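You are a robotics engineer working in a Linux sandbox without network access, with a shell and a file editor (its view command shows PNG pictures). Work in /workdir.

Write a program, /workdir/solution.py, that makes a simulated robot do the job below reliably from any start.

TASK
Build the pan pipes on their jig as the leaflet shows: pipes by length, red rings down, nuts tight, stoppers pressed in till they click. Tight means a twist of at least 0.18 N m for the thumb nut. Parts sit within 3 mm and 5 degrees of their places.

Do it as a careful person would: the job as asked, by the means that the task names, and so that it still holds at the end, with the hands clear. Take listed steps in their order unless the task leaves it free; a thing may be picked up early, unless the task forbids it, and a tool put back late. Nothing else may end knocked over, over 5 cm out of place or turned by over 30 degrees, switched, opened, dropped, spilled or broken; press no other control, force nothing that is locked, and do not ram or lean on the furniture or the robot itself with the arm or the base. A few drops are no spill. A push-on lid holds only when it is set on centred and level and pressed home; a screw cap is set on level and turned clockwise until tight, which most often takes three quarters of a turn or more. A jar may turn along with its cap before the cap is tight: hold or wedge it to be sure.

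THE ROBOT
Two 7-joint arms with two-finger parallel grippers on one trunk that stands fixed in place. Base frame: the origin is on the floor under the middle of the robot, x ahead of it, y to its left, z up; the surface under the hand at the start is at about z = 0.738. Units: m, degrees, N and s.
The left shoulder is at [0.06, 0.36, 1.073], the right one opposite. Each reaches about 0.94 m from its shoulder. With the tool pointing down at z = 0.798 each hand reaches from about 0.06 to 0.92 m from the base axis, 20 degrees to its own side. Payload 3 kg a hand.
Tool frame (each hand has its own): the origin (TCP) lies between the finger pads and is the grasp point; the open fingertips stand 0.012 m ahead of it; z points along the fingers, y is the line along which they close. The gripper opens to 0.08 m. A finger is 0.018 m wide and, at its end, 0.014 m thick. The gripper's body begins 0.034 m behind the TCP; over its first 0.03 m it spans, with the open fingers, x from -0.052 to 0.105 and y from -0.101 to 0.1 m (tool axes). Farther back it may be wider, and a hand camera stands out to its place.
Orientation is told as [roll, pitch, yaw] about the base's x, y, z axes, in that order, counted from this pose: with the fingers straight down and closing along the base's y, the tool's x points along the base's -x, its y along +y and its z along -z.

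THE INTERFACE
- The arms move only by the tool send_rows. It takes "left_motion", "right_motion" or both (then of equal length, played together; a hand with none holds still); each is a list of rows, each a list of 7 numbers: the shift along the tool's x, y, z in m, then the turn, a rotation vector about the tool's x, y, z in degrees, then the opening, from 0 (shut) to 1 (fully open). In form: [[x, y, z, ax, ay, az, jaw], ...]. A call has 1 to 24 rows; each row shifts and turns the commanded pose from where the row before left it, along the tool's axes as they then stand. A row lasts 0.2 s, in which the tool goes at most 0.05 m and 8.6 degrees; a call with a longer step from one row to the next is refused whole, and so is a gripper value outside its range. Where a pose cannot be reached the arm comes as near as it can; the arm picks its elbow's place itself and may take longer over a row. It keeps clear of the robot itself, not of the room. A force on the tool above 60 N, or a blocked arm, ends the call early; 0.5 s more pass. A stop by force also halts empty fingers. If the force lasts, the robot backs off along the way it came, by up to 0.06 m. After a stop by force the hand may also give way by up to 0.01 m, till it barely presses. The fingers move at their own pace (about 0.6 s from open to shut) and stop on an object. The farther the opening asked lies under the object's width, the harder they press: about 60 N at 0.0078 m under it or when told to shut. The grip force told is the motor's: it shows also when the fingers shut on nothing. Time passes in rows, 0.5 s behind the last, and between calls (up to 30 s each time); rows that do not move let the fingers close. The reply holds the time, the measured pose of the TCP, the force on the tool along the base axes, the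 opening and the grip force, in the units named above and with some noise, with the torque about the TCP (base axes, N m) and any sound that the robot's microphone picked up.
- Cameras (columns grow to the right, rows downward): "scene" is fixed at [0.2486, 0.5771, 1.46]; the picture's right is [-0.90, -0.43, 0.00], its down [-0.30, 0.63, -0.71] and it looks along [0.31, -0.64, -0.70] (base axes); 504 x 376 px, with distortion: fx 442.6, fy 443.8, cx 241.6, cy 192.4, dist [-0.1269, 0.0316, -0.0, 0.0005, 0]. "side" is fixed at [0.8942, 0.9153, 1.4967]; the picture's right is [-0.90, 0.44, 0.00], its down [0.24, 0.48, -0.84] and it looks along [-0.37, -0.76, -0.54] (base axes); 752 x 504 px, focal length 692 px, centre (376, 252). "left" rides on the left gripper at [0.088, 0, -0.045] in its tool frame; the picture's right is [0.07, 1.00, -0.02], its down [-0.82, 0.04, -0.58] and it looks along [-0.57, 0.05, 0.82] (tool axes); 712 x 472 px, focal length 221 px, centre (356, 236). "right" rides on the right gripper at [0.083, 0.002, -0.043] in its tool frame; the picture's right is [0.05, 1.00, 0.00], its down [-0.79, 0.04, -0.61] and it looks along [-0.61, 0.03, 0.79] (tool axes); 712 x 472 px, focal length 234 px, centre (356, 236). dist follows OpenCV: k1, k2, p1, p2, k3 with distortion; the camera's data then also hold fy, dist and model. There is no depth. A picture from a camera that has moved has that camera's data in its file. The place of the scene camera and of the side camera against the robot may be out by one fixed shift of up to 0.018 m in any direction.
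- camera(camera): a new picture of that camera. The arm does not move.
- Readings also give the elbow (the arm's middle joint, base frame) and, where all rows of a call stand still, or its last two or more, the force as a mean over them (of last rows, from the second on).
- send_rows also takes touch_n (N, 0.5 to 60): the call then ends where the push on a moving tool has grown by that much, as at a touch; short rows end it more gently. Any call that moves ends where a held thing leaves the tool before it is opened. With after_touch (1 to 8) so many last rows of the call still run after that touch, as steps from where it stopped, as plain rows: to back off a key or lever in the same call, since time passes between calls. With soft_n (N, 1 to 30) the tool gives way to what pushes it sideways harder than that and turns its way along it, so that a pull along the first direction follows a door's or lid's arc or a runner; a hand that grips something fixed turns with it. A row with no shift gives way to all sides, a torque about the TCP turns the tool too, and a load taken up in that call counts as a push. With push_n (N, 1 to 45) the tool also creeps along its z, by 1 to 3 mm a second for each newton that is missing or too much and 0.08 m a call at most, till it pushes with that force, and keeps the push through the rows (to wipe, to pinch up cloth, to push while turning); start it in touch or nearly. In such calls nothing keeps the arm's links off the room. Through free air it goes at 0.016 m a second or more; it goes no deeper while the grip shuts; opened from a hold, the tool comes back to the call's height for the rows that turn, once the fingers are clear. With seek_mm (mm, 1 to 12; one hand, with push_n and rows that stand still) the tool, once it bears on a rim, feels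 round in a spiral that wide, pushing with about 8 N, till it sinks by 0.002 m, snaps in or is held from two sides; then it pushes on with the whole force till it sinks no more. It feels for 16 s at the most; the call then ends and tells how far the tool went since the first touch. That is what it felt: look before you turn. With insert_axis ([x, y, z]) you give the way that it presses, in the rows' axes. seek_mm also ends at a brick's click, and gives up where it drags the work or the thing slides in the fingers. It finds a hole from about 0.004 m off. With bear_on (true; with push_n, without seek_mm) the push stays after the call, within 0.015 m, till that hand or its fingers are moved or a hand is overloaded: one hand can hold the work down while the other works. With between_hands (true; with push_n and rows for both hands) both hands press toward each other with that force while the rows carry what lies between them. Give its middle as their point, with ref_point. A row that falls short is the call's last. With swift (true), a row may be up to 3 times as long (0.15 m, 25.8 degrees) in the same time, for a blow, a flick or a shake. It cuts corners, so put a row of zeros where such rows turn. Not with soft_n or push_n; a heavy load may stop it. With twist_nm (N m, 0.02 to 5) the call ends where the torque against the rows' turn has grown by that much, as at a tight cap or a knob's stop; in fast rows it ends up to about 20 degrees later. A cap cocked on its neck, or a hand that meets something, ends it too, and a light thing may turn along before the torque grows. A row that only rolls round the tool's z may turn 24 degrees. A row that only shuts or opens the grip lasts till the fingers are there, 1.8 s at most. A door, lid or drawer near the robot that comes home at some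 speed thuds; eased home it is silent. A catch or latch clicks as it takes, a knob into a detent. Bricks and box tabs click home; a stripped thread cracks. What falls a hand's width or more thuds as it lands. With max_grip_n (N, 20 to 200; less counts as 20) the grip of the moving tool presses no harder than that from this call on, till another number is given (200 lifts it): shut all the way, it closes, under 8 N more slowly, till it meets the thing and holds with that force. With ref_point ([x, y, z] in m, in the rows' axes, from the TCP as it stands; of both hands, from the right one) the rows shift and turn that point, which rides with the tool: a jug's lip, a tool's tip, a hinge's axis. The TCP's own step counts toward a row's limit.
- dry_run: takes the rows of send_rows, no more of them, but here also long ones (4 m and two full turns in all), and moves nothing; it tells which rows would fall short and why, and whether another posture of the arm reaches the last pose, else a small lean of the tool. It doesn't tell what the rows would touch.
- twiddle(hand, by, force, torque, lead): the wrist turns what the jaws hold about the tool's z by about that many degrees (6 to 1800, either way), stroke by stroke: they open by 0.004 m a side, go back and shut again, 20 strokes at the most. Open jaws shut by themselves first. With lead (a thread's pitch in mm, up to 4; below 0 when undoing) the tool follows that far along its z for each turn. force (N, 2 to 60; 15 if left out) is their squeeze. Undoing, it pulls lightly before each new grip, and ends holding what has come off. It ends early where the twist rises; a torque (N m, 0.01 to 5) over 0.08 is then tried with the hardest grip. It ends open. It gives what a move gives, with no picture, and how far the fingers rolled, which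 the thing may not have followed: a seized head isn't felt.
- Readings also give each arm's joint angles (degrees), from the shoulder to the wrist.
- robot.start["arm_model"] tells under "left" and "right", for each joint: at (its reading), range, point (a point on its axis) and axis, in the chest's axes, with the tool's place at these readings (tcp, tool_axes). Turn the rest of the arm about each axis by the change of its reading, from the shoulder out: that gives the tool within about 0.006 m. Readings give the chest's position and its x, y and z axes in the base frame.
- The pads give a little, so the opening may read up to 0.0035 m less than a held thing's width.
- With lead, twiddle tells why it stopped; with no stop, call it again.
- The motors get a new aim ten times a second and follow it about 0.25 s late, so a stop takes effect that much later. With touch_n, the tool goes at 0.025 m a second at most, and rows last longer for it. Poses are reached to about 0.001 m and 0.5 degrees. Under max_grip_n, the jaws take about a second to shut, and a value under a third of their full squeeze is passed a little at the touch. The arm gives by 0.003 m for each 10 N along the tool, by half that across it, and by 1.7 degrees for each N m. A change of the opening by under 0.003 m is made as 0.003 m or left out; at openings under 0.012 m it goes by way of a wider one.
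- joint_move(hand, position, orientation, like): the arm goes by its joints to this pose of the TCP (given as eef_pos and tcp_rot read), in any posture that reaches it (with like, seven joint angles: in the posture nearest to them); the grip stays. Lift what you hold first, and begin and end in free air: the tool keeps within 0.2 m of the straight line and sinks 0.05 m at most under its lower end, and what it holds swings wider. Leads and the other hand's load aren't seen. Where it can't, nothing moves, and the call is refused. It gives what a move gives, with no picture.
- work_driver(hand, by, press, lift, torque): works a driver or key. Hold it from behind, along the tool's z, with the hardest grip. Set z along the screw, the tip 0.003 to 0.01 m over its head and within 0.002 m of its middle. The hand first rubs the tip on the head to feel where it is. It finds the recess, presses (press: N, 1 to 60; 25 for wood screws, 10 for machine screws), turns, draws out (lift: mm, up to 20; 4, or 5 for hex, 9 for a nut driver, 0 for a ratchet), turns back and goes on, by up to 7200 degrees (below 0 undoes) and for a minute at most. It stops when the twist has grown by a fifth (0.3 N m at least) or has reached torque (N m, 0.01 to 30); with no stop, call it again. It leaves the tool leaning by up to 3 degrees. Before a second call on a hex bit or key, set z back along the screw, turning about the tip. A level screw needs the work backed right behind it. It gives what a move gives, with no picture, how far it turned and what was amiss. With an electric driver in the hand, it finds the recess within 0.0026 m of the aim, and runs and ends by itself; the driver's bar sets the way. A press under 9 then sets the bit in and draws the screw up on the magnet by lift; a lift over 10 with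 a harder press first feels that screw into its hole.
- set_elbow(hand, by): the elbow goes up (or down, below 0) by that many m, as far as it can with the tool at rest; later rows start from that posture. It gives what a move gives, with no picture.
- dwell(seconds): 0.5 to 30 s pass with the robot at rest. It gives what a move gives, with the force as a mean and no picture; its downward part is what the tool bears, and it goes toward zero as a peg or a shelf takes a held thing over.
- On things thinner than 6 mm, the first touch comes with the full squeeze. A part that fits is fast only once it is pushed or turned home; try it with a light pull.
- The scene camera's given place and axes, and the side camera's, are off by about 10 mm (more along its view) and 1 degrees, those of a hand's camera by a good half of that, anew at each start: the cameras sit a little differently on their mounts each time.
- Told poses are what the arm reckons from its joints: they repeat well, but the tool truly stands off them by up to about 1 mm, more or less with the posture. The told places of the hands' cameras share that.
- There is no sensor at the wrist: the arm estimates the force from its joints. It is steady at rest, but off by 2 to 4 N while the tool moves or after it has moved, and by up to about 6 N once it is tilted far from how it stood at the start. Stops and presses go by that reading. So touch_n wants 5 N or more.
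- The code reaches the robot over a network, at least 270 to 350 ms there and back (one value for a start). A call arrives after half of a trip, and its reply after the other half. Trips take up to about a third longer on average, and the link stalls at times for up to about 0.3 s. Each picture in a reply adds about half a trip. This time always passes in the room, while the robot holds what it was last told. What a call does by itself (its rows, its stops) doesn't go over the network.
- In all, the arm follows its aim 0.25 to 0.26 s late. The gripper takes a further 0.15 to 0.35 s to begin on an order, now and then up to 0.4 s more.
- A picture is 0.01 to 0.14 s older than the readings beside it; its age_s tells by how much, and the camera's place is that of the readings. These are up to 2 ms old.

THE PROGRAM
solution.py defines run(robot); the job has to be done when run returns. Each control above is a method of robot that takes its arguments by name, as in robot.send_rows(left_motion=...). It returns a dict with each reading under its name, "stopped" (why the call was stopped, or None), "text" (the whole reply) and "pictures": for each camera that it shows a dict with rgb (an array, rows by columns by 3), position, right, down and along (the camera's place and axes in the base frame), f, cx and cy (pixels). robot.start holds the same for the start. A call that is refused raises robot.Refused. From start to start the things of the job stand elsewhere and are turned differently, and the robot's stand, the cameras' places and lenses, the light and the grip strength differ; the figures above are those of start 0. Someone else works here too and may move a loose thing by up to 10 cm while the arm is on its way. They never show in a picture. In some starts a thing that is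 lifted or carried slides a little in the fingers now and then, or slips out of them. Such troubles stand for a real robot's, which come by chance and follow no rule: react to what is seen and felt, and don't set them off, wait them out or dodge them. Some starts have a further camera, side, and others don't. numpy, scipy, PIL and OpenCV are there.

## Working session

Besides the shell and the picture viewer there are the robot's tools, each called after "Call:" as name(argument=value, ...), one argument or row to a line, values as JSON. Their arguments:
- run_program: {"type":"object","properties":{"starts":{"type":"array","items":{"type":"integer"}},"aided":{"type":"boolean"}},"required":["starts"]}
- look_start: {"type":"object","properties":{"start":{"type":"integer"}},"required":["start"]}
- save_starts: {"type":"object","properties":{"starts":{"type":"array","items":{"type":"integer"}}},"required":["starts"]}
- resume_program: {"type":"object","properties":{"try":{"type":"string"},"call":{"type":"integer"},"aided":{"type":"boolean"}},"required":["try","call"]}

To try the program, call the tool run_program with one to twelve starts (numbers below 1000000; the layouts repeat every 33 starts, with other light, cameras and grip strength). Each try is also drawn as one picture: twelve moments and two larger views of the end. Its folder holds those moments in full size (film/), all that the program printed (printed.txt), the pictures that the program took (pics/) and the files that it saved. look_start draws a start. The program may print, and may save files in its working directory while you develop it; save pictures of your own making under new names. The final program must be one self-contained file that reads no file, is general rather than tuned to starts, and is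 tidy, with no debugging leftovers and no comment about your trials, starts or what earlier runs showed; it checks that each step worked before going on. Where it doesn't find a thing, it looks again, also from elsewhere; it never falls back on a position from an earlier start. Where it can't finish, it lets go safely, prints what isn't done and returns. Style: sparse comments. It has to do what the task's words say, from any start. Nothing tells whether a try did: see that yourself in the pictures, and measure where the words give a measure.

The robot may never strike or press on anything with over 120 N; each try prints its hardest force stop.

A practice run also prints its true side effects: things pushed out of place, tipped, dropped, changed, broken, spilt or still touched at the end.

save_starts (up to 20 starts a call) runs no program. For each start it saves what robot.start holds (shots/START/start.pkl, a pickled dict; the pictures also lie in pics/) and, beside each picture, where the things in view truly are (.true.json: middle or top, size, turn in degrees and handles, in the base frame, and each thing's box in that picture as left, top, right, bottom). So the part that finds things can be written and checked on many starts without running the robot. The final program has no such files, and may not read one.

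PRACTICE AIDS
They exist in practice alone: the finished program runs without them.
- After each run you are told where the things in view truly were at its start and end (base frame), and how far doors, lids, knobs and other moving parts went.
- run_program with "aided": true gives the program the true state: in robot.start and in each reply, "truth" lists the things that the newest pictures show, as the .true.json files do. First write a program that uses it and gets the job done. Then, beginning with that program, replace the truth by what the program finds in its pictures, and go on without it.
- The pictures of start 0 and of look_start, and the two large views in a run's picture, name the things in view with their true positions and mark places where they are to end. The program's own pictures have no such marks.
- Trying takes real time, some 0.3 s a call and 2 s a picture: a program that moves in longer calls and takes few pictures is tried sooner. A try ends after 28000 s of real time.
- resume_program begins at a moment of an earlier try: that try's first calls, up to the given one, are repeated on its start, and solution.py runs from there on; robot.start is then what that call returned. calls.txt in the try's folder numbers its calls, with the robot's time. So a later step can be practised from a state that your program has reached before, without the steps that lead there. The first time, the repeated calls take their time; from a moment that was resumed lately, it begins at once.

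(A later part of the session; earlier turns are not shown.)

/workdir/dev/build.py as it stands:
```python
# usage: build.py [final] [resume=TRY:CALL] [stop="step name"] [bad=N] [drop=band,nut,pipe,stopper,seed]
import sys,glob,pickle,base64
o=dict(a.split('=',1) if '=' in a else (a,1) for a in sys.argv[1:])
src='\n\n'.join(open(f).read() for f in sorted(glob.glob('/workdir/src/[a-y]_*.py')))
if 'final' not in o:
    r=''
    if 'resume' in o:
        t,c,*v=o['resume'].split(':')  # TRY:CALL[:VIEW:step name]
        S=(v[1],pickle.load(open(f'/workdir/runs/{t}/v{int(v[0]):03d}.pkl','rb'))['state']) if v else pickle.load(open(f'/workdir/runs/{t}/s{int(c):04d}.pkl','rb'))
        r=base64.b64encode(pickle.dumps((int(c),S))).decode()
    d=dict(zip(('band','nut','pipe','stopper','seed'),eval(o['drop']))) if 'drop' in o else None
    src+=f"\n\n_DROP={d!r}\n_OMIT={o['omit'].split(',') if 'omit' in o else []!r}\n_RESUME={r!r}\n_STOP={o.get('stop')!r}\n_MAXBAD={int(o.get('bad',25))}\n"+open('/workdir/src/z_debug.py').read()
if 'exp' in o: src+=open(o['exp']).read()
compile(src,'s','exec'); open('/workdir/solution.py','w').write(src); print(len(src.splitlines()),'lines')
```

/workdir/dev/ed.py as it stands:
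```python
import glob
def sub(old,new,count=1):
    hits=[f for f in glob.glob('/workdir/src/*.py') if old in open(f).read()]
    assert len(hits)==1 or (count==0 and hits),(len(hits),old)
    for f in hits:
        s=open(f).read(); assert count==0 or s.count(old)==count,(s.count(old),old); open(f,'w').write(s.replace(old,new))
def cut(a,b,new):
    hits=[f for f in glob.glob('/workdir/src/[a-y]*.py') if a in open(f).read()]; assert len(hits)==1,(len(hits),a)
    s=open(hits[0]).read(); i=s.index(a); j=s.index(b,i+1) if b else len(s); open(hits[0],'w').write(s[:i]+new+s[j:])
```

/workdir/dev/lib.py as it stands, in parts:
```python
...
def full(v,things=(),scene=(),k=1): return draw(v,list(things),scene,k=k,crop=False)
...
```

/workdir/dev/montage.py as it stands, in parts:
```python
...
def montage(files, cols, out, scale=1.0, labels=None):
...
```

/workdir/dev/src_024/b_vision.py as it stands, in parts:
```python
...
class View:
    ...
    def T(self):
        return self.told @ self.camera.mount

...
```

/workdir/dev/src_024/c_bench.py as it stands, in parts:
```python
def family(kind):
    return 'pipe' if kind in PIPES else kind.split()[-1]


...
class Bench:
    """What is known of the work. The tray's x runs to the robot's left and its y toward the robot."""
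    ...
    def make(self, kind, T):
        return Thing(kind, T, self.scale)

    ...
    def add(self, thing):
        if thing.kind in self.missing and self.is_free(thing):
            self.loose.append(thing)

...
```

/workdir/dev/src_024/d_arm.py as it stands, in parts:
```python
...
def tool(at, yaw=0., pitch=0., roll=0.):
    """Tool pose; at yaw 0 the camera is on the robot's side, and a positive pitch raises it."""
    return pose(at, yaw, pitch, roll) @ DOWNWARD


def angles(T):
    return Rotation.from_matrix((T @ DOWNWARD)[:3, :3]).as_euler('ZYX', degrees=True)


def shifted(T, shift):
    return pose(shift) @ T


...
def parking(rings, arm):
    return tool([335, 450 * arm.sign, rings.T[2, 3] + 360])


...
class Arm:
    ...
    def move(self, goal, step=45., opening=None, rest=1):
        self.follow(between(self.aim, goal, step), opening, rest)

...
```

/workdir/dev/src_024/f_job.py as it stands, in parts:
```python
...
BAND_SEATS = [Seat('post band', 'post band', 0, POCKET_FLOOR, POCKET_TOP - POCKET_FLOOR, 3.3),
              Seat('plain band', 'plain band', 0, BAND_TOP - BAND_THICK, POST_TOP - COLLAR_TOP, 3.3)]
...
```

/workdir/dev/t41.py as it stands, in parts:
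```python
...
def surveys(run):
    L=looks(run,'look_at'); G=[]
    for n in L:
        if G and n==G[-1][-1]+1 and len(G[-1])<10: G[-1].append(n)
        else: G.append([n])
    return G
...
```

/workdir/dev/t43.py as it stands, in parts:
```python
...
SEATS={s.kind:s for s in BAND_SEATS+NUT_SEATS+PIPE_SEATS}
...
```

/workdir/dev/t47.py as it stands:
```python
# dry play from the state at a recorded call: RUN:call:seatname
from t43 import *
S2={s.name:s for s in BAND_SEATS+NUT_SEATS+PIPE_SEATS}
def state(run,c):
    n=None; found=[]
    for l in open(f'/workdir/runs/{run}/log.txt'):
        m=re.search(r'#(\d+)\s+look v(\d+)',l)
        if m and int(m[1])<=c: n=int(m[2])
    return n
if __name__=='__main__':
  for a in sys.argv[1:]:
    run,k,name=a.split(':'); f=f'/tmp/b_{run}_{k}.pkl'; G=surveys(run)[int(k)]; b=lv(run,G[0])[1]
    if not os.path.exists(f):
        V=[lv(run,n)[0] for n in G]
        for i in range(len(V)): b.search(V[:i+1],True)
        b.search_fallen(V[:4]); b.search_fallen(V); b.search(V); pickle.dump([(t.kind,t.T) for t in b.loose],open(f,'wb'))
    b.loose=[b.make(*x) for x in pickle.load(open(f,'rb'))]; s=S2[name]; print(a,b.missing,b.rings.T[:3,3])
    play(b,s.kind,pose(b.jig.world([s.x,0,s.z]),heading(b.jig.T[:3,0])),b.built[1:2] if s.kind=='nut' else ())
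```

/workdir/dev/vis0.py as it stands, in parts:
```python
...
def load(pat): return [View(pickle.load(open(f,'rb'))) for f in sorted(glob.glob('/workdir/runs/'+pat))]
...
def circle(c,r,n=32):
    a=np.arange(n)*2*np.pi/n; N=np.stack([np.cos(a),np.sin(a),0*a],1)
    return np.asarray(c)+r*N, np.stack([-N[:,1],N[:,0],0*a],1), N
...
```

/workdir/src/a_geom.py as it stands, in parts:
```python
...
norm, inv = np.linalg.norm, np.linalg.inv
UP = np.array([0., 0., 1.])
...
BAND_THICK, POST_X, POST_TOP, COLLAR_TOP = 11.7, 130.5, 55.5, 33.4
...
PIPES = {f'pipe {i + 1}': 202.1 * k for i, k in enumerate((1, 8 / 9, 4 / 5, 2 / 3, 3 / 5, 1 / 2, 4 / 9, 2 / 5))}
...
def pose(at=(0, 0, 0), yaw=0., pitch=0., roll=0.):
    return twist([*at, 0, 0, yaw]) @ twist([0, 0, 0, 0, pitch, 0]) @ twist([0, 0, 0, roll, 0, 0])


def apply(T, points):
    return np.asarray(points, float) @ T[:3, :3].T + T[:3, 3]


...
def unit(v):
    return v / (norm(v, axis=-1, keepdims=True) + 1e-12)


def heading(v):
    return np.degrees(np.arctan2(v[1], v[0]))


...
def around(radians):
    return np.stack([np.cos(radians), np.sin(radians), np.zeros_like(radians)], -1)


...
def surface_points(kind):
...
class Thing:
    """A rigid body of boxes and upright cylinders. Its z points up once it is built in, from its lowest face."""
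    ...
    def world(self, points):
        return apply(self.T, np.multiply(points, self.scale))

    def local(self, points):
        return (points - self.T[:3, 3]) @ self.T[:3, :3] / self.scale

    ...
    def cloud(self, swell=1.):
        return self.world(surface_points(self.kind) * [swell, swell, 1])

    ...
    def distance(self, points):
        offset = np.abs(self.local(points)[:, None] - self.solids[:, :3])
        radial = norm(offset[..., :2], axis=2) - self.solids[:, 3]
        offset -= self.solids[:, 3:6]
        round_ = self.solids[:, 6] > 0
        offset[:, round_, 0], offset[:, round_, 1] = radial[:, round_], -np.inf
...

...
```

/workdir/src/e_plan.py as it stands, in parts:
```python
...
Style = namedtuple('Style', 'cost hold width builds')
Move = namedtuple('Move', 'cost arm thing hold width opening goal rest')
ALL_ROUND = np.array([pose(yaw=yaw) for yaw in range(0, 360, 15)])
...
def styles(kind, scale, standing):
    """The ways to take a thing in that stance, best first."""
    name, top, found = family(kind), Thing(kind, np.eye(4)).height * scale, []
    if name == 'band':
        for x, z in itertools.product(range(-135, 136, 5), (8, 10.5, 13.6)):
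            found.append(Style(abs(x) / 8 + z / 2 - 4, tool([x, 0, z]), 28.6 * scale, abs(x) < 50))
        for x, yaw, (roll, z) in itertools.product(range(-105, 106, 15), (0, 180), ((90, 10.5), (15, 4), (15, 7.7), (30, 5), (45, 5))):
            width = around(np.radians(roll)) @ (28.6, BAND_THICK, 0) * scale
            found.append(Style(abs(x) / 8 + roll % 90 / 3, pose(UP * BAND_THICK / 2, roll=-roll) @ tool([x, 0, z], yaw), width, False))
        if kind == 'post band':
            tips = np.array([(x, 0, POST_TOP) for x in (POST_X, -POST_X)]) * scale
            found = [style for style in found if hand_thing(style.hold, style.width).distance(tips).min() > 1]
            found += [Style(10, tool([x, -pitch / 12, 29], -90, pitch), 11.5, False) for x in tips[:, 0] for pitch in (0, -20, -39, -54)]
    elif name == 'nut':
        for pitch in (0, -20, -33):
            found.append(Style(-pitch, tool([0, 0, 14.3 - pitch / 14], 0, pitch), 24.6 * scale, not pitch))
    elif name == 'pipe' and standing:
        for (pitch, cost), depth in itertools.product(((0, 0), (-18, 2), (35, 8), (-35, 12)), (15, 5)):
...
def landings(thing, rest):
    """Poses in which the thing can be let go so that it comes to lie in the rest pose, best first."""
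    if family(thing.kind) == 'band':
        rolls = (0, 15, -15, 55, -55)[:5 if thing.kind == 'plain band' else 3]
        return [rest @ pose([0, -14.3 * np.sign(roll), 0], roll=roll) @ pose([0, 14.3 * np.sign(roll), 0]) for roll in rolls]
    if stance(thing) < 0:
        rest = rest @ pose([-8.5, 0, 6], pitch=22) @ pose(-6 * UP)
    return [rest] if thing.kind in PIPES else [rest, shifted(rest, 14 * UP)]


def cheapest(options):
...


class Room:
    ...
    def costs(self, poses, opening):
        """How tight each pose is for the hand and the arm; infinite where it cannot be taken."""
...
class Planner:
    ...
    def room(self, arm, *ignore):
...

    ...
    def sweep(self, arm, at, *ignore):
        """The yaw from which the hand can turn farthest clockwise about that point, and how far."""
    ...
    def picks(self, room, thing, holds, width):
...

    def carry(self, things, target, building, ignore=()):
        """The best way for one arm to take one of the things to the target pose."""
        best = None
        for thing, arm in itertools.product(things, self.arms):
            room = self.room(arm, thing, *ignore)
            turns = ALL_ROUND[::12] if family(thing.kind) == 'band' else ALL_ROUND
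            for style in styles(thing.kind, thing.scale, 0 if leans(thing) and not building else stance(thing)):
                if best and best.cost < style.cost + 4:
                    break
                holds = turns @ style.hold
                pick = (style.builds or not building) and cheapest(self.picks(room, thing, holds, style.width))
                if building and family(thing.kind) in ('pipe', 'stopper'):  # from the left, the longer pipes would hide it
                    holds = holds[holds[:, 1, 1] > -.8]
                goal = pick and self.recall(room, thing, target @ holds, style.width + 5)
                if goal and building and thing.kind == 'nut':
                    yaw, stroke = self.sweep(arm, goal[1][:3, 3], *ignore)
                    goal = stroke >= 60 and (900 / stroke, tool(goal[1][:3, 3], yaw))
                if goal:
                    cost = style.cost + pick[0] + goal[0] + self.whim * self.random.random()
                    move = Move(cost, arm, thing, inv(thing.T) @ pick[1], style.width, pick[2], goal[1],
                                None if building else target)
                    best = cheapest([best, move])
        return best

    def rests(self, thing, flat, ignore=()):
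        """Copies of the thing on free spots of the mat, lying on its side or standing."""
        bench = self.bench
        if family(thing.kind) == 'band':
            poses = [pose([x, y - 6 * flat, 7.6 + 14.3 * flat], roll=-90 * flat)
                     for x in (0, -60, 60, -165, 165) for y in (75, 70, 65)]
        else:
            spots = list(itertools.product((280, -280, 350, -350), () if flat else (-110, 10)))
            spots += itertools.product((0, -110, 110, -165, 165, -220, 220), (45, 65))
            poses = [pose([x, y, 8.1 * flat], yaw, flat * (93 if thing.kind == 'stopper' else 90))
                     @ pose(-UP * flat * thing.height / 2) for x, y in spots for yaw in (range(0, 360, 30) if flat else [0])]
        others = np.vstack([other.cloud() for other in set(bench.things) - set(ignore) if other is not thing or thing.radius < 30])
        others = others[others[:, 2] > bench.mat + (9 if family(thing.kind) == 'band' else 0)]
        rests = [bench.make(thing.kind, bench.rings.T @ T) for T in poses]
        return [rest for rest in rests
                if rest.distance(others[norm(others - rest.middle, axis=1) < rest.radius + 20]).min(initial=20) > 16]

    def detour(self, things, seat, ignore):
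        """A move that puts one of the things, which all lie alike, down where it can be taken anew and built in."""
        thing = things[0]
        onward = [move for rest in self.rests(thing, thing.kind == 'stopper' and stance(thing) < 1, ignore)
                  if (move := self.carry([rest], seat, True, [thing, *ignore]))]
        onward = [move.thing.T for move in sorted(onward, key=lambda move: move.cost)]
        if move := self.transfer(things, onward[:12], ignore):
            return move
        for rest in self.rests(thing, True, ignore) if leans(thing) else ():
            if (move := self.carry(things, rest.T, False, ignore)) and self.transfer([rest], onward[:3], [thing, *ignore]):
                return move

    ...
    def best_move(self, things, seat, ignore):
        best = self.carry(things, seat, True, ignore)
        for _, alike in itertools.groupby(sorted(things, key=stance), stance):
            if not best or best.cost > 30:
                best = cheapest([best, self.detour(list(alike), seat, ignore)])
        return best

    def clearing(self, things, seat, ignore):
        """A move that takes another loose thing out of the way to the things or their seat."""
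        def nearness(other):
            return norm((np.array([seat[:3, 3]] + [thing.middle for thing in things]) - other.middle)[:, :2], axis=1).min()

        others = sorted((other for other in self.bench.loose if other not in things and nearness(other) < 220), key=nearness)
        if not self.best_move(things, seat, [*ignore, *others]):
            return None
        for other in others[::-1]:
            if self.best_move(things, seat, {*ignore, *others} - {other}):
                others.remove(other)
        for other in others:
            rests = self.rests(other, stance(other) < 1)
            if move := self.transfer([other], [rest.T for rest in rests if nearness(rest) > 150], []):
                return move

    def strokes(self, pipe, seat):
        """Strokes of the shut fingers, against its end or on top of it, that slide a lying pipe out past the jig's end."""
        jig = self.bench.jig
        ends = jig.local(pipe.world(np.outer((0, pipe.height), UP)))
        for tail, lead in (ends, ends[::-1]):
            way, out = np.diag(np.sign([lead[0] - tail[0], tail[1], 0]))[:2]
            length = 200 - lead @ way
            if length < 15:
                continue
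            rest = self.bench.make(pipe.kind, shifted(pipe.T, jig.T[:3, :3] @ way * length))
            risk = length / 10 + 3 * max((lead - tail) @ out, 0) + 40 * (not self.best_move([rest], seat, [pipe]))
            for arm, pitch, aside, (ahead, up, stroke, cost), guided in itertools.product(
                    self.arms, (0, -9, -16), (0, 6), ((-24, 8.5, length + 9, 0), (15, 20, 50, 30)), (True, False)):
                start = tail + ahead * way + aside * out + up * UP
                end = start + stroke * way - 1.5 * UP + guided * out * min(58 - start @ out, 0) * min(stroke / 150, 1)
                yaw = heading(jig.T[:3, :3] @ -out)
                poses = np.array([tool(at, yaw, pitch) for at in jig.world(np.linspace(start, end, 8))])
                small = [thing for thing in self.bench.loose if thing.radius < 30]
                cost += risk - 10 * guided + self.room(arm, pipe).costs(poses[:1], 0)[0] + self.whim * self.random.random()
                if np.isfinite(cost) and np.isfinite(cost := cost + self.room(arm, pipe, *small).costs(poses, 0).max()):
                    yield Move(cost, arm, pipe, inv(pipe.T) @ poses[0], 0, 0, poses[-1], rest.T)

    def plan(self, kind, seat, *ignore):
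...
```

```bash
cd /workdir/dev; export OMP_NUM_THREADS=1; cat > t44.py <<'E'
from t43 import *
for a in sys.argv[1:]:
  run,k,kind=a.split(':'); k=int(k)
  b=lv(run,surveys(run)[k][0])[1]; b.loose=[b.make(*x) for x in pickle.load(open(f'/tmp/b_{run}_{k}.pkl','rb'))]
  t=[x for x in b.loose if x.kind==kind][-1]
  print(a,b.rings.local(t.T[:3,3]).round(),Rotation.from_matrix((inv(b.rings.T)@t.T)[:3,:3]).as_euler('ZYX',degrees=True).round(), [(x.kind[:4],b.rings.local(x.middle).round().astype(int).tolist()) for x in b.loose if x.kind not in PIPES])
  A=[Arm(t8.R,'right'),Arm(t8.R,'left')]; P=Planner(b,A)
  for a in A:
      a.aim=parking(b.rings,a); room=P.room(a,t); n=0
      for s in styles(t.kind,t.scale,0):
        p=cheapest(P.picks(room,t,ALL_ROUND[::12 if 'band' in kind else 1]@s.hold,s.width))
        if p and (n:=n+1)<7: print('  ',a.side,s.hold[:3,3].round(),angles(s.hold).round(),'%.0f'%p[0],angles(p[1]).round())
  print('  rests',[b.rings.local(r.T[:3,3]).round()[:2].astype(int).tolist() for r in P.rests(t,False)],len(P.rests(t,True)))
E
python3 t44.py "024_start9:0:post band" "024_start3:0:post band" "024_start5:0:plain band" "024_start13:1:nut"; ./cv 3 024_start9:21:-5,-38,20:170 024_start3:21:165,47,20:170  024_start5:29:-7,-30,5:170
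```

```text
024_start9:0:post band [ -3. -11.  20.] [-5.  3. 75.] [('plai', [-163, 83, 12]), ('stop', [49, 32, 8]), ('stop', [-14, 24, 8]), ('stop', [-46, -34, 8]), ('stop', [21, -29, 8]), ('stop', [-97, 26, 8]), ('stop', [-125, -26, 8]), ('nut', [-209, 129, -4]), ('stop', [200, -45, 8]), ('nut', [242, 35, 6]), ('stop', [149, 49, 8]), ('post', [-5, -38, 27])]
   right [ 0. 10.  6.] [  0.   0. -90.] 8 [ 82.   3. -15.]
   right [ 0. 10.  6.] [180.   0.  90.] 26 [-98.  -3.  15.]
   right [-15.  10.   6.] [  0.   0. -90.] 8 [ 82.   3. -15.]
   right [-15.  10.   6.] [180.   0.  90.] 27 [-98.  -3.  15.]
   right [15. 10.  6.] [  0.   0. -90.] 10 [ 82.   3. -15.]
   right [15. 10.  6.] [180.   0.  90.] 28 [-98.  -3.  15.]
   left [ 0. 10.  6.] [180.   0.  90.] 8 [-98.  -3.  15.]
   left [-15.  10.   6.] [180.   0.  90.] 9 [-98.  -3.  15.]
   left [15. 10.  6.] [180.   0.  90.] 10 [-98.  -3.  15.]
   left [-30.  10.   6.] [180.   0.  90.] 8 [-98.  -3.  15.]
   left [30. 10.  6.] [180.   0.  90.] 12 [-98.  -3.  15.]
   left [-45.  10.   6.] [180.   0.  90.] 7 [-98.  -3.  15.]
  rests [] 0
024_start3:0:post band [164.  57.   5.] [ 1. -0. 21.] [('plai', [-194, 76, 13]), ('stop', [-41, 15, 8]), ('stop', [-93, 19, 8]), ('stop', [-65, -35, 8]), ('stop', [26, 27, 11]), ('stop', [62, -25, 8]), ('stop', [-183, -16, 8]), ('nut', [-286, 0, 6]), ('nut', [313, 35, 6]), ('stop', [95, -23, 8]), ('stop', [158, 32, 8]), ('post', [165, 47, 31])]
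   right [15.  1. 10.] [  0.   0. -15.] 14 [85. -0.  6.]
   right [15.  2. 13.] [  0.   0. -15.] 6 [85. -0.  6.]
   right [-30.   2.  13.] [  0.   0. -15.] 6 [85. -0.  6.]
   right [30.  1. 10.] [  0.   0. -15.] 14 [85. -0.  6.]
   right [30.  2. 13.] [  0.   0. -15.] 5 [85. -0.  6.]
   right [132.   0.  29.] [-90.   0.   0.] 8 [175. -21.  -0.]
   left [15.  2. 13.] [180.   0.  15.] 6 [-95.   0.  -6.]
   left [-30.   2.  13.] [180.   0.  15.] 6 [-95.   0.  -6.]
   left [30.  2. 13.] [180.   0.  15.] 5 [-95.   0.  -6.]
   left [132.   0.  29.] [-90.   0.   0.] 8 [175. -21.  -0.]
   left [132.   2.  29.] [-90. -20.   0.] 3 [-5.  1.  0.]
   left [-132.    0.   29.] [-90.   0.   0.] 6 [-5. 21.  0.]
  rests [] 2
024_start5:0:plain band [ -7. -30.  -1.] [ 1.  0. -0.] [('nut', [280, -8, 6]), ('stop', [147, 17, 8]), ('stop', [180, 27, 8]), ('stop', [-199, -13, 8]), ('nut', [-305, -6, 6]), ('stop', [-103, 16, 11]), ('stop', [41, 44, 8]), ('plai', [-7, -30, 5]), ('stop', [28, 67, 8]), ('stop', [105, 18, 8])]
  rests [[-166, 76], [-166, 71], [-166, 66]] 3
024_start13:1:nut [-236.  -25.    0.] [-82.   0.   0.] [('stop', [-20, 21, 11]), ('stop', [-54, 18, 11]), ('stop', [24, 0, 11]), ('stop', [-154, -34, 8]), ('nut', [297, 26, 6]), ('stop', [90, 108, 8]), ('stop', [196, -2, 8]), ('stop', [111, 35, 8]), ('stop', [-190, 19, 8]), ('nut', [-236, -25, 6]), ('plai', [-75, -22, 13])]
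   right [ 0.  0. 14.] [0. 0. 0.] 11 [150.   0.   0.]
   right [ 0.  0. 16.] [  0. -20.   0.] 11 [-45. -20.   0.]
  rests [[270, -106], [-270, -106], [-270, 10], [337, -106], [337, 10], [-337, -106], [-337, 10], [0, 63], [-106, 43], [-106, 63], [-159, 43], [-159, 63], [159, 43], [159, 63], [-212, 63], [212, 43], [212, 63]] 127
```

View /workdir/dev/m.png

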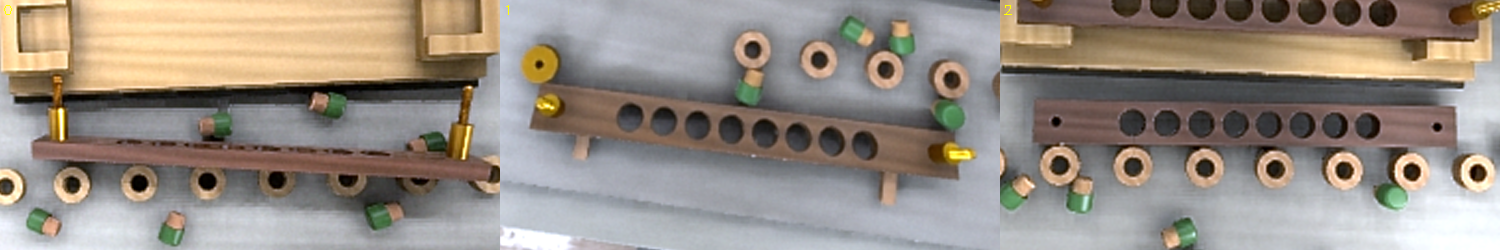

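```bash
cd /workdir/dev; export OMP_NUM_THREADS=1; python3 - <<'E'
from ed import *
sub("range(-135, 136, 5), (8, 10.5, 13.6))","range(-135, 136, 5), (8, 10.5, 13.6, 17))")
cut("    def rests(self, thing","    def detour(",'''    def rests(self, thing, flat, ignore=()):
        """Copies of the thing on free spots of the mat or the battens, lying on its side or standing."""
        bench, band = self.bench, family(thing.kind) == 'band'
        if band:
            poses = [pose([x, y - 6 * flat, 7.6 + 14.3 * flat], roll=-90 * flat)
                     for y in (75, 68, 82) for x in (0, -60, 60, -165, 165)]
        else:
            spots = list(itertools.product((280, -280, 350, -350), () if flat else (-110, 10)))
            spots += itertools.product((0, -110, 110, -165, 165, -220, 220), (45, 65))
            poses = [pose([x, y, 8.1 * flat], yaw, flat * (93 if thing.kind == 'stopper' else 90))
                     @ pose(-UP * flat * thing.height / 2) for x, y in spots for yaw in (range(0, 360, 30) if flat else [0])]
        others = np.vstack([other.cloud() for other in set(bench.things) - set(ignore) if other is not thing or thing.radius < 30])
        others = others[others[:, 2] > bench.mat + 9 * band]
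        rests = [bench.make(thing.kind, bench.rings.T @ T) for T in poses]
        gaps = [rest.distance(others[norm(others - rest.middle, axis=1) < rest.radius + 20]).min(initial=20) for rest in rests]
        return [rest for rest, gap in zip(rests, gaps) if gap > max(.8 * max(gaps), 3)]

''')
E
(python3 t47.py "024_start9:0:post band"  "024_start5:0:plain band"  > /tmp/a.txt 2>&1 &  python3 t47.py "024_start3:0:post band" "024_start13:2:right nut" > /tmp/b.txt 2>&1; wait); cat /tmp/a.txt /tmp/b.txt;  python3 t44.py "024_start13:2:nut"
```

```text
024_start9:0:post band [] [546.01 -22.97 755.16]
  1s right post band c34 ([-135.0, -27.0, 37.0], [-10.0, 36.0, -3.0]) w12 -> ([32.0, 76.0, 40.0], [-4.0, -24.0, 0.0]) 
  1s right post band c11 ([178.0, 81.0, 18.0], [86.0, 0.0, 0.0]) w29 -> ([14.0, -103.0, 42.0], [86.0, 0.0, 0.0]) build
024_start5:0:plain band ['stopper'] [561.    17.84 755.68]
  0s right plain band c23 ([-47.0, -30.0, 16.0], [87.0, 0.0, -0.0]) w28 -> ([-41.0, -102.0, 82.0], [86.0, 0.0, 0.0]) build
024_start3:0:post band [] [510.51 -90.02 752.91]
  1s left post band c18 ([295.0, 51.0, 33.0], [-5.0, 1.0, 0.0]) w12 -> ([33.0, 80.0, 36.0], [173.0, -20.0, 0.0]) 
  1s right post band c11 ([168.0, 81.0, 15.0], [83.0, 0.0, 0.0]) w29 -> ([5.0, -103.0, 40.0], [83.0, 0.0, 0.0]) build
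024_start13:2:right nut [] [ 609.59 -193.84  746.46]
  NONE 5s
024_start13:2:nut [-106. -109.   77.] [-82.   0.   0.] [('stop', [90, 108, 8]), ('stop', [111, 35, 8]), ('stop', [24, 0, 11]), ('stop', [-20, 21, 11]), ('stop', [-55, 19, 11]), ('stop', [196, -1, 8]), ('nut', [287, -28, 6]), ('stop', [-190, 19, 8]), ('stop', [-149, -52, 8]), ('nut', [-106, -109, 83])]
   right [ 0.  0. 14.] [0. 0. 0.] 6 [15.  0.  0.]
   right [ 0.  0. 16.] [  0. -20.   0.] 8 [ 45. -20.   0.]
   right [ 0.  0. 17.] [  0. -33.   0.] 9 [ 45. -33.   0.]
  rests [[270, -106], [270, 10], [-270, -106], [-270, 10], [337, -106], [337, 10], [-337, -106], [-337, 10], [0, 63], [-106, 43], [-106, 63], [-159, 43], [-159, 63], [159, 43], [159, 63], [-212, 63], [212, 43], [212, 63]] 127
```

```bash
cd /workdir/dev; export OMP_NUM_THREADS=1; python3 - <<'E'
from ed import *
sub("self.sweep(arm, goal[1][:3, 3], *ignore)","self.sweep(arm, goal[1][:3, 3], thing, *ignore)")
sub("if nearness(rest) > 150]","if nearness(rest) > max(150, nearness(other) + 30)]")
E
cat > t48.py <<'E'
# planner coverage on synthetic band falls: kind seed n
from t43 import *
from scipy.optimize import minimize
def hmap(b,skip):
    H=np.zeros((1000,500))-10; H[100:900,50:365]=0
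    for t in b.things:
        if t is skip: continue
        P=b.rings.local(t.cloud())*b.scale
        for dx in(-2,-1,0,1,2):
          for dy in (-2,-1,0,1,2): 
            if abs(dx)+abs(dy)<3: np.maximum.at(H,((P[:,0]+500+dx).astype(int).clip(0,999),(P[:,1]+250+dy).astype(int).clip(0,499)),P[:,2])
    return cv2.erode(H,np.ones((3,3)))
def settle(b,t,H,x,y,yaw,roll,com):
    P=surface_points(t.kind)*b.scale-com
    def h(q):
        Q=apply(pose([x,y,0],yaw,q[0],q[1]),P); return (H[(Q[:,0]+500).astype(int).clip(0,999),(Q[:,1]+250).astype(int).clip(0,499)]-Q[:,2]).max()
    q=np.array([0,roll]); 
    for s in (8,4,2,1,.5):
        for _ in range(30):
            c=min((q+np.array([a*s/6,c*s]) for a in(0,-1,1) for c in(0,-1,1)),key=h)
            if (c==q).all(): break
            q=c
    return b.rings.T@pose([x,y,h(q)],yaw,*q)@pose(-com)
def quiet(b,kind,seat):
    A=[Arm(t8.R,'right'),Arm(t8.R,'left')]; P=Planner(b,A); o=[]
    for a in A: a.aim=parking(b.rings,a)
    for n in range(6):
        m=P.plan(kind,seat)
        if not m: return o+['NONE']
        o.append('%s c%.0f w%.0f'%(m.thing.kind[:3],m.cost,m.width))
        if m.rest is None: return o
        m.thing.T=m.rest
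    return o+['LOOP']
def case(kind,seed):
    r=np.random.default_rng(seed); st=r.choice(STARTS); T,s,L=t8.bench(st); b=Bench(Thing('rings',T,s)); b.loose=[b.make(*x) for x in L]
    seat=lambda S:pose(b.jig.world([S.x,0,S.z]),heading(b.jig.T[:3,0]))
    if kind=='plain band':
        p=next(t for t in b.loose if t.kind=='post band'); b.loose.remove(p); p.T=seat(BAND_SEATS[0]); b.built.append(p)
    t=next(t for t in b.loose if t.kind==kind); f=r.uniform(.1,1); x0=b.rings.local(t.middle)[0]
    t.T=settle(b,t,hmap(b,t),x0*(1-f)*r.uniform(0,1)+r.normal()*35,75-190*f,r.normal()*4,r.normal()*45,np.array([0,0,9 if kind=='post band' else 5.85]))
    if t.T[2,2]<0 and kind=='plain band': t.T=t.T@pose(UP*BAND_THICK*s,roll=180)
    return st,b,t,seat(SEATS[kind])
if __name__=='__main__':
  kind=sys.argv[1]; N=0
  for seed in eval(sys.argv[2]):
    st,b,t,seat=case(kind,seed); d=(b.rings.local(t.world(6*UP)).round(),Rotation.from_matrix((inv(b.rings.T)@t.T)[:3,:3]).as_euler('ZYX',degrees=True).round()); t0=time.time()
    o=quiet(b,kind,seat)
    if len(o)>3 or o[-1] in('NONE','LOOP') or len(sys.argv)>3: print(seed,st,*d,o,'%.0fs'%(time.time()-t0),flush=True)
E
(timeout 560 python3 t48.py "post band" "range(60)"  > /tmp/a.txt 2>&1 &  timeout 560 python3 t48.py "plain band" "range(60)" > /tmp/b.txt 2>&1; wait); cat /tmp/a.txt; echo; cat /tmp/b.txt
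```

```text
7 67 [ -18. -100.   36.] [ -2.   1. -51.] ['NONE'] 6s
23 1 [-73. -57.  16.] [   2.    0. -105.] ['sto c83 w23', 'sto c14 w16', 'NONE'] 147s
28 18 [ -6. -95.  25.] [ 1.  2. 43.] ['NONE'] 4s
30 3 [  1. -14.  23.] [ -1.  -1. 106.] ['NONE'] 19s
59 36 [  3. -86.  27.] [ -4.  -1. -28.] ['NONE'] 5s

0 43 [-1. 10. 23.] [-2.  0. 27.] ['pla c47 w31', 'pla c26 w29', 'pla c26 w29', 'pla c26 w29', 'pla c26 w29', 'pla c26 w29', 'LOOP'] 24s
18 43 [-50. -66.  31.] [ 8.  8. 16.] ['pla c34 w29', 'pla c26 w29', 'pla c26 w29', 'pla c26 w29', 'pla c26 w29', 'pla c26 w29', 'LOOP'] 21s
21 7 [ 17. -47.  16.] [ -0.   1. -44.] ['NONE'] 17s
23 1 [-88. -54.  14.] [ 2.  0. 90.] ['NONE'] 23s
32 43 [ -2. -41.  14.] [ -3.   0. -90.] ['NONE'] 18s
39 67 [-40. -36.  14.] [-5.  0. 41.] ['NONE'] 15s
40 17 [-17. -64.  22.] [ -4.  -5. -14.] ['NONE'] 21s
45 67 [-24. -34.  17.] [-1.  2. 26.] ['NONE'] 99s
47 3 [-87. -72.  20.] [ -6.  -2. -89.] ['NONE'] 20s
```

```bash
cd /workdir/dev; export OMP_NUM_THREADS=1; cat > t49.py <<'E'
from t48 import *
ims=[]
for a in sys.argv[1:]:
  kind={'o':'post band','l':'plain band'}[a[0]]; st,b,t,seat=case(kind,int(a[1:]))
  A=[Arm(t8.R,'right'),Arm(t8.R,'left')]; P=Planner(b,A); out=[]
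  for arm in A:
      arm.aim=parking(b.rings,arm); room=P.room(arm,t); seen=set()
      for s in styles(t.kind,t.scale,0):
        p=cheapest(P.picks(room,t,ALL_ROUND[::12]@s.hold,s.width))
        if p and (k:=tuple(angles(s.hold).round()[1:].astype(int).tolist())) not in seen: seen.add(k); out.append((arm.side[0],k,int(p[0]),angles(p[1]).round().astype(int).tolist()))
  print(a,b.rings.T[:2,3].round(),out[:5],len(P.rests(t,False)),len(P.rests(t,True)))
  im=np.full((330,400,3),255,np.uint8)
  for o in b.things:
      Q=b.rings.local(o.cloud()); c=(0,0,255) if o is t else (0,160,0) if o.kind=='stopper' else (90,90,90)
      for q in Q:
          cv2.circle(im,(int(200-q[0]*.6),int(100+q[1]*.6)),0,c)
          if abs(q[0])<200: cv2.circle(im,(int(250+q[1]*1.6),int(320-q[2]*1.6)),0,c)
  ims.append(im)
montage(ims,4,'m.png')
E
python3 t49.py o7 o23 o28 o30 o59 l0 l21 l23 l32 l39 l40 l47
```

```text
o7 [626.  11.] [('r', (0, 45), 7, [93, 1, -6]), ('l', (0, -45), 6, [-87, -1, 6])] 2 3
o23 [626.  11.] [] 2 3
o28 [582. 123.] [] 3 3
o30 [511. -90.] [('r', (0, -90), 5, [82, -1, 16]), ('r', (0, 90), 20, [-98, 1, -16]), ('l', (0, 90), 6, [-98, 1, -16])] 1 2
o59 [510. -91.] [] 1 2
l0 [ 432. -208.] [('r', (0, -30), 16, [74, 0, -3]), ('r', (0, -45), 10, [74, 0, -18]), ('r', (0, 45), 11, [-106, 0, 18]), ('l', (0, 30), 16, [-106, 0, 3]), ('l', (0, 45), 7, [-106, 0, 18])] 1 8
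l21 [488.  -6.] [] 15 15
l23 [626.  11.] [] 9 15
l32 [ 432. -208.] [('r', (0, 90), 18, [73, 0, 0]), ('l', (0, -90), 18, [-107, 0, 0])] 1 8
l39 [626.  11.] [] 6 14
l40 [509.  22.] [] 15 15
l47 [511. -90.] [] 10 14
```

View /workdir/dev/m.png

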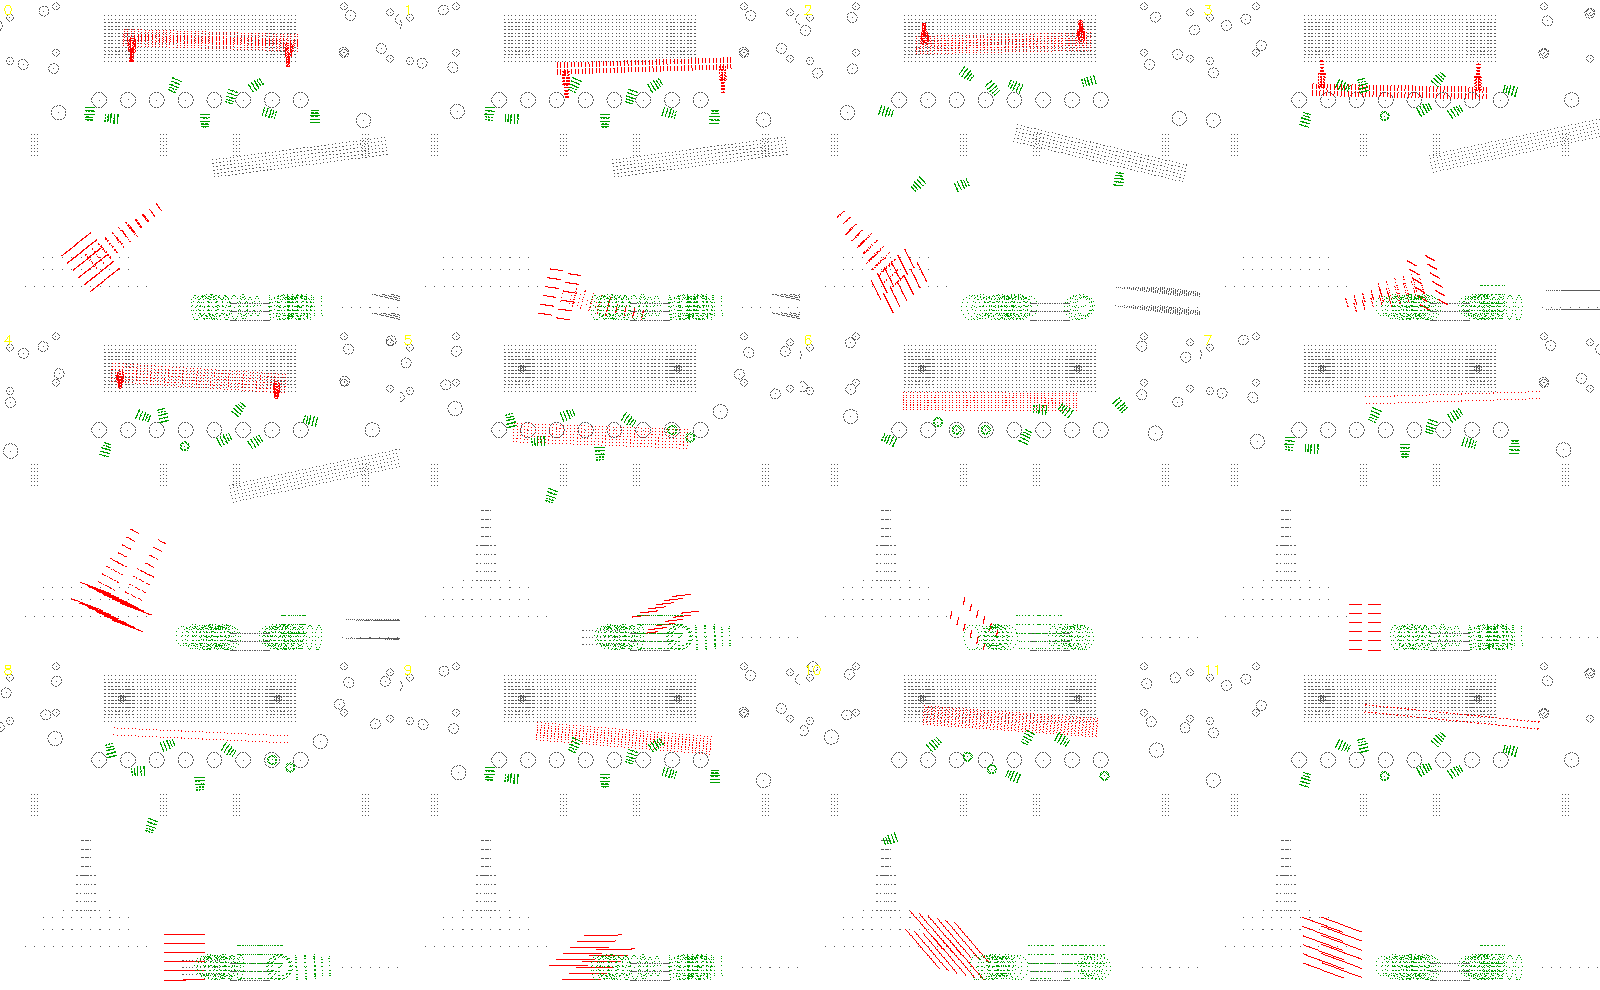

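```bash
cd /workdir/dev; export OMP_NUM_THREADS=1; python3 - <<'E'
from ed import *
sub("""        gaps = [rest.distance(others[norm(others - rest.middle, axis=1) < rest.radius + 20]).min(initial=20) for rest in rests]
        return [rest for rest, gap in zip(rests, gaps) if gap > max(.8 * max(gaps), 3)]
""","""        gaps = [rest.distance(others[norm(others - rest.middle, axis=1) < rest.radius + 20]).min(initial=20) for rest in rests]
        return [rest for rest, gap in zip(rests, gaps) if gap > (5 if band else 16)]
""")
sub("(0, 15, -15, 55, -55)","(0, 15, -15, 58, -58)")
cut("        for x, yaw, (roll, z) in itertools.product(range(-105","        if kind == 'post band':",
"""        slants = (15, 4), (15, 7.7), (15, 10.5), (30, 4), (30, 7), (45, 4), (60, 14), (75, 17), (90, 10.5), (90, 15), (90, 20)
        for x, yaw, (roll, z) in itertools.product(range(-105, 106, 15), (0, 180), slants):
            width = BAND_THICK if roll > 45 else around(np.radians(roll)) @ (28.6, BAND_THICK, 0)
            hold = pose(UP * BAND_THICK / 2, roll=-roll) @ tool([x, 0, z], yaw)
            found.append(Style(abs(x) / 8 + roll % 90 / 3 + z / 3, hold, width * scale, False))
""")
sub("""    def detour(self, things, seat, ignore):
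        \"\"\"A move that puts one of the things, which all lie alike, down where it can be taken anew and built in.\"\"\"""",
"""    def detour(self, things, seat, ignore, limit):
        \"\"\"A move that puts one of the things, which all lie alike, down where building it in costs less than the limit.\"\"\"""")
sub("for move in sorted(onward, key=lambda move: move.cost)]","for move in sorted(onward, key=lambda move: move.cost) if move.cost < limit]")
sub("self.detour(list(alike), seat, ignore)])","self.detour(list(alike), seat, ignore, best.cost - 5 if best else np.inf)])")
E
sed -i 's/if abs(dx)+abs(dy)<3: np.max/if t.kind=="jig" or abs(dx)+abs(dy)<3: np.max/; s/return cv2.erode(H,np.ones((3,3)))/return cv2.erode(cv2.dilate(H,np.ones((3,3))),np.ones((5,5)))/' t48.py
(timeout 560 python3 t48.py "post band" "[7,23,28,30,59]" 1 > /tmp/a.txt 2>&1 &  timeout 560 python3 t48.py "plain band" "[0,18,21,23,32,39,40,45,47]" 1 > /tmp/b.txt 2>&1; wait); cat /tmp/a.txt; echo; cat /tmp/b.txt
```

```text
7 67 [-18. -98.  45.] [ -2.   2. -14.] ['pos c12 w29'] 1s
23 1 [-73. -56.  29.] [   2.    0. -123.] ['pos c17 w12', 'pos c37 w12', 'pos c13 w29'] 13s
28 18 [ -6. -97.  45.] [ 1.  0. -0.] ['pos c7 w28'] 0s
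30 3 [  1. -14.  28.] [ -1.  -2. 100.] ['pos c32 w12', 'pos c39 w12', 'pos c11 w29'] 9s
59 36 [  3. -85.  45.] [-4.  0. -0.] ['pos c7 w29'] 0s

0 43 [-1. 10. 23.] [-2.  0. 27.] ['pla c28 w31', 'pla c8 w29'] 11s
18 43 [-50. -66.  41.] [ 8.  6. 16.] ['pla c31 w29', 'pla c8 w29'] 10s
21 7 [ 17. -47.  20.] [ -0.   2. -44.] ['pla c28 w31', 'pla c8 w29'] 11s
23 1 [-88. -54.  14.] [ 2.  0. 90.] ['pla c26 w12', 'pla c9 w29'] 16s
32 43 [ -2. -41.  14.] [ -3.   0. -90.] ['pla c28 w12', 'pla c8 w29'] 9s
39 67 [-40. -36.  20.] [-5.  0.  9.] ['pla c29 w29', 'pla c9 w29'] 19s
40 17 [-17. -64.  33.] [ -4.  -5. -50.] ['pla c32 w30', 'pla c8 w28'] 13s
45 67 [-24. -34.  19.] [-1. -0. 24.] ['NONE'] 165s
47 3 [-87. -72.  38.] [ -6.   0. -74.] ['pla c37 w12', 'pla c8 w29'] 12s
```

```bash
cd /workdir/dev; export OMP_NUM_THREADS=1; python3 - <<'E'
from ed import *
cut("    def strokes(self, pipe, seat):",None,'''    def strokes(self, thing, seat):
        """Strokes of the shut fingers, against its end or on top of it, that slide a long thing out past the jig's end."""
        jig = self.bench.jig
        ends = jig.local(thing.world(np.outer((0, thing.height), UP) if thing.kind in PIPES else [(145, 0, 8), (-145, 0, 8)]))
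        for tail, lead in (ends, ends[::-1]):
            way, out = np.diag(np.sign([lead[0] - tail[0], tail[1], 0]))[:2]
            length = 200 - lead @ way
            if length < 15 or abs(unit(lead - tail)[2]) > .6:
                continue
            rest = self.bench.make(thing.kind, shifted(thing.T, jig.T[:3, :3] @ way * length))
            risk = length / 10 + 3 * max((lead - tail) @ out, 0) + 40 * (not self.best_move([rest], seat, [thing]))
            for arm, pitch, aside, (ahead, up, stroke, cost), guided in itertools.product(
                    self.arms, (0, -9, -16), (0, 6), ((-24, 8.5, length + 9, 0), (15, 20, 50, 30)), (True, False)):
                start = tail + ahead * way + aside * out + up * UP
                end = start + stroke * way - 1.5 * UP + guided * out * min(58 - start @ out, 0) * min(stroke / 150, 1)
                yaw = heading(jig.T[:3, :3] @ -out)
                poses = np.array([tool(at, yaw, pitch) for at in jig.world(np.linspace(start, end, 8))])
                small = [other for other in self.bench.loose if other.radius < 30]
                cost += risk - 10 * guided + self.room(arm, thing).costs(poses[:1], 0)[0] + self.whim * self.random.random()
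                if np.isfinite(cost) and np.isfinite(cost := cost + self.room(arm, thing, *small).costs(poses, 0).max()):
                    yield Move(cost, arm, thing, inv(thing.T) @ poses[0], 0, 0, poses[-1], rest.T)

    def plan(self, kind, seat, *ignore):
        self.chosen.clear()
        things = [thing for thing in self.bench.loose if thing.kind == kind]
        return (self.best_move(things, seat, ignore) or self.clearing(things, seat, ignore)
                or cheapest(move for thing in things if thing.radius > 30 for move in self.strokes(thing, seat)))
''')
E
cat > t50.py <<'E'
from t48 import *
for seed in eval(sys.argv[1]):
    st,b,t,seat=case('plain band',seed); r=np.random.default_rng(seed)
    t.T=b.rings.T@pose([r.normal()*20,r.uniform(-49,-28)*b.scale,0],0); b.loose=[o for o in b.loose if o.radius>30 or t.distance(o.cloud()).min()>0]; t0=time.time()
    print(st,b.rings.local(t.middle).round(),quiet(b,'plain band',seat),'%.0fs'%(time.time()-t0),flush=True)
E
(timeout 500 python3 t50.py "range(0,10)" > /tmp/a.txt 2>&1 &  timeout 500 python3 t50.py "range(10,20)" > /tmp/b.txt 2>&1; wait); cat /tmp/a.txt /tmp/b.txt
```

```text
43 [  2. -43.   6.] ['pla c2 w0', 'pla c49 w29', 'pla c8 w29'] 32s
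14 [  7. -29.   6.] ['pla c23 w28'] 0s
43 [  4. -43.   6.] ['pla c2 w0', 'pla c34 w29', 'pla c8 w29'] 32s
36 [ 41. -44.   6.] ['pla c42 w29', 'pla c8 w29'] 12s
33 [-13. -38.   6.] ['pla c-1 w0', 'pla c41 w28', 'pla c8 w28'] 37s
33 [-16. -32.   6.] ['pla c25 w28'] 0s
14 [ 22. -42.   6.] ['pla c37 w0', 'pip c13 w16', 'pla c34 w28', 'pla c8 w28'] 136s
67 [  0. -30.   6.] ['pla c18 w29'] 0s
33 [-36. -28.   6.] ['pla c22 w28'] 0s
14 [-16. -43.   6.] ['pla c27 w0', 'pla c36 w28', 'pla c8 w28'] 35s
36 [-22. -45.   6.] ['pla c4 w0', 'pla c33 w29', 'pla c8 w29'] 36s
3 [  1. -39.   6.] ['pla c39 w0', 'sto c51 w23', 'pla c39 w29', 'pla c8 w29'] 134s
18 [ -0. -29.   6.] ['pla c17 w28'] 0s
43 [ 36. -31.   6.] ['pla c25 w29'] 0s
3 [ 14. -41.   6.] ['pla c-0 w0', 'pla c45 w29', 'pla c8 w29'] 38s
67 [-29. -48.   6.] ['pla c27 w0', 'pla c39 w29', 'pla c9 w29'] 50s
17 [-12. -40.   6.] ['pla c10 w0', 'pla c32 w28', 'pla c8 w28'] 37s
33 [ 23. -46.   6.] ['pla c29 w0', 'pla c29 w28', 'pla c8 w28'] 38s
43 [ -8. -34.   6.] ['pla c68 w0', 'NONE'] 46s
18 [ -8. -30.   6.] ['pla c22 w28'] 0s
```

```bash
cd /workdir/dev; python3 build.py drop=1,0,0,0,7 stop="fit the right nut"
```

```text
1893 lines
```

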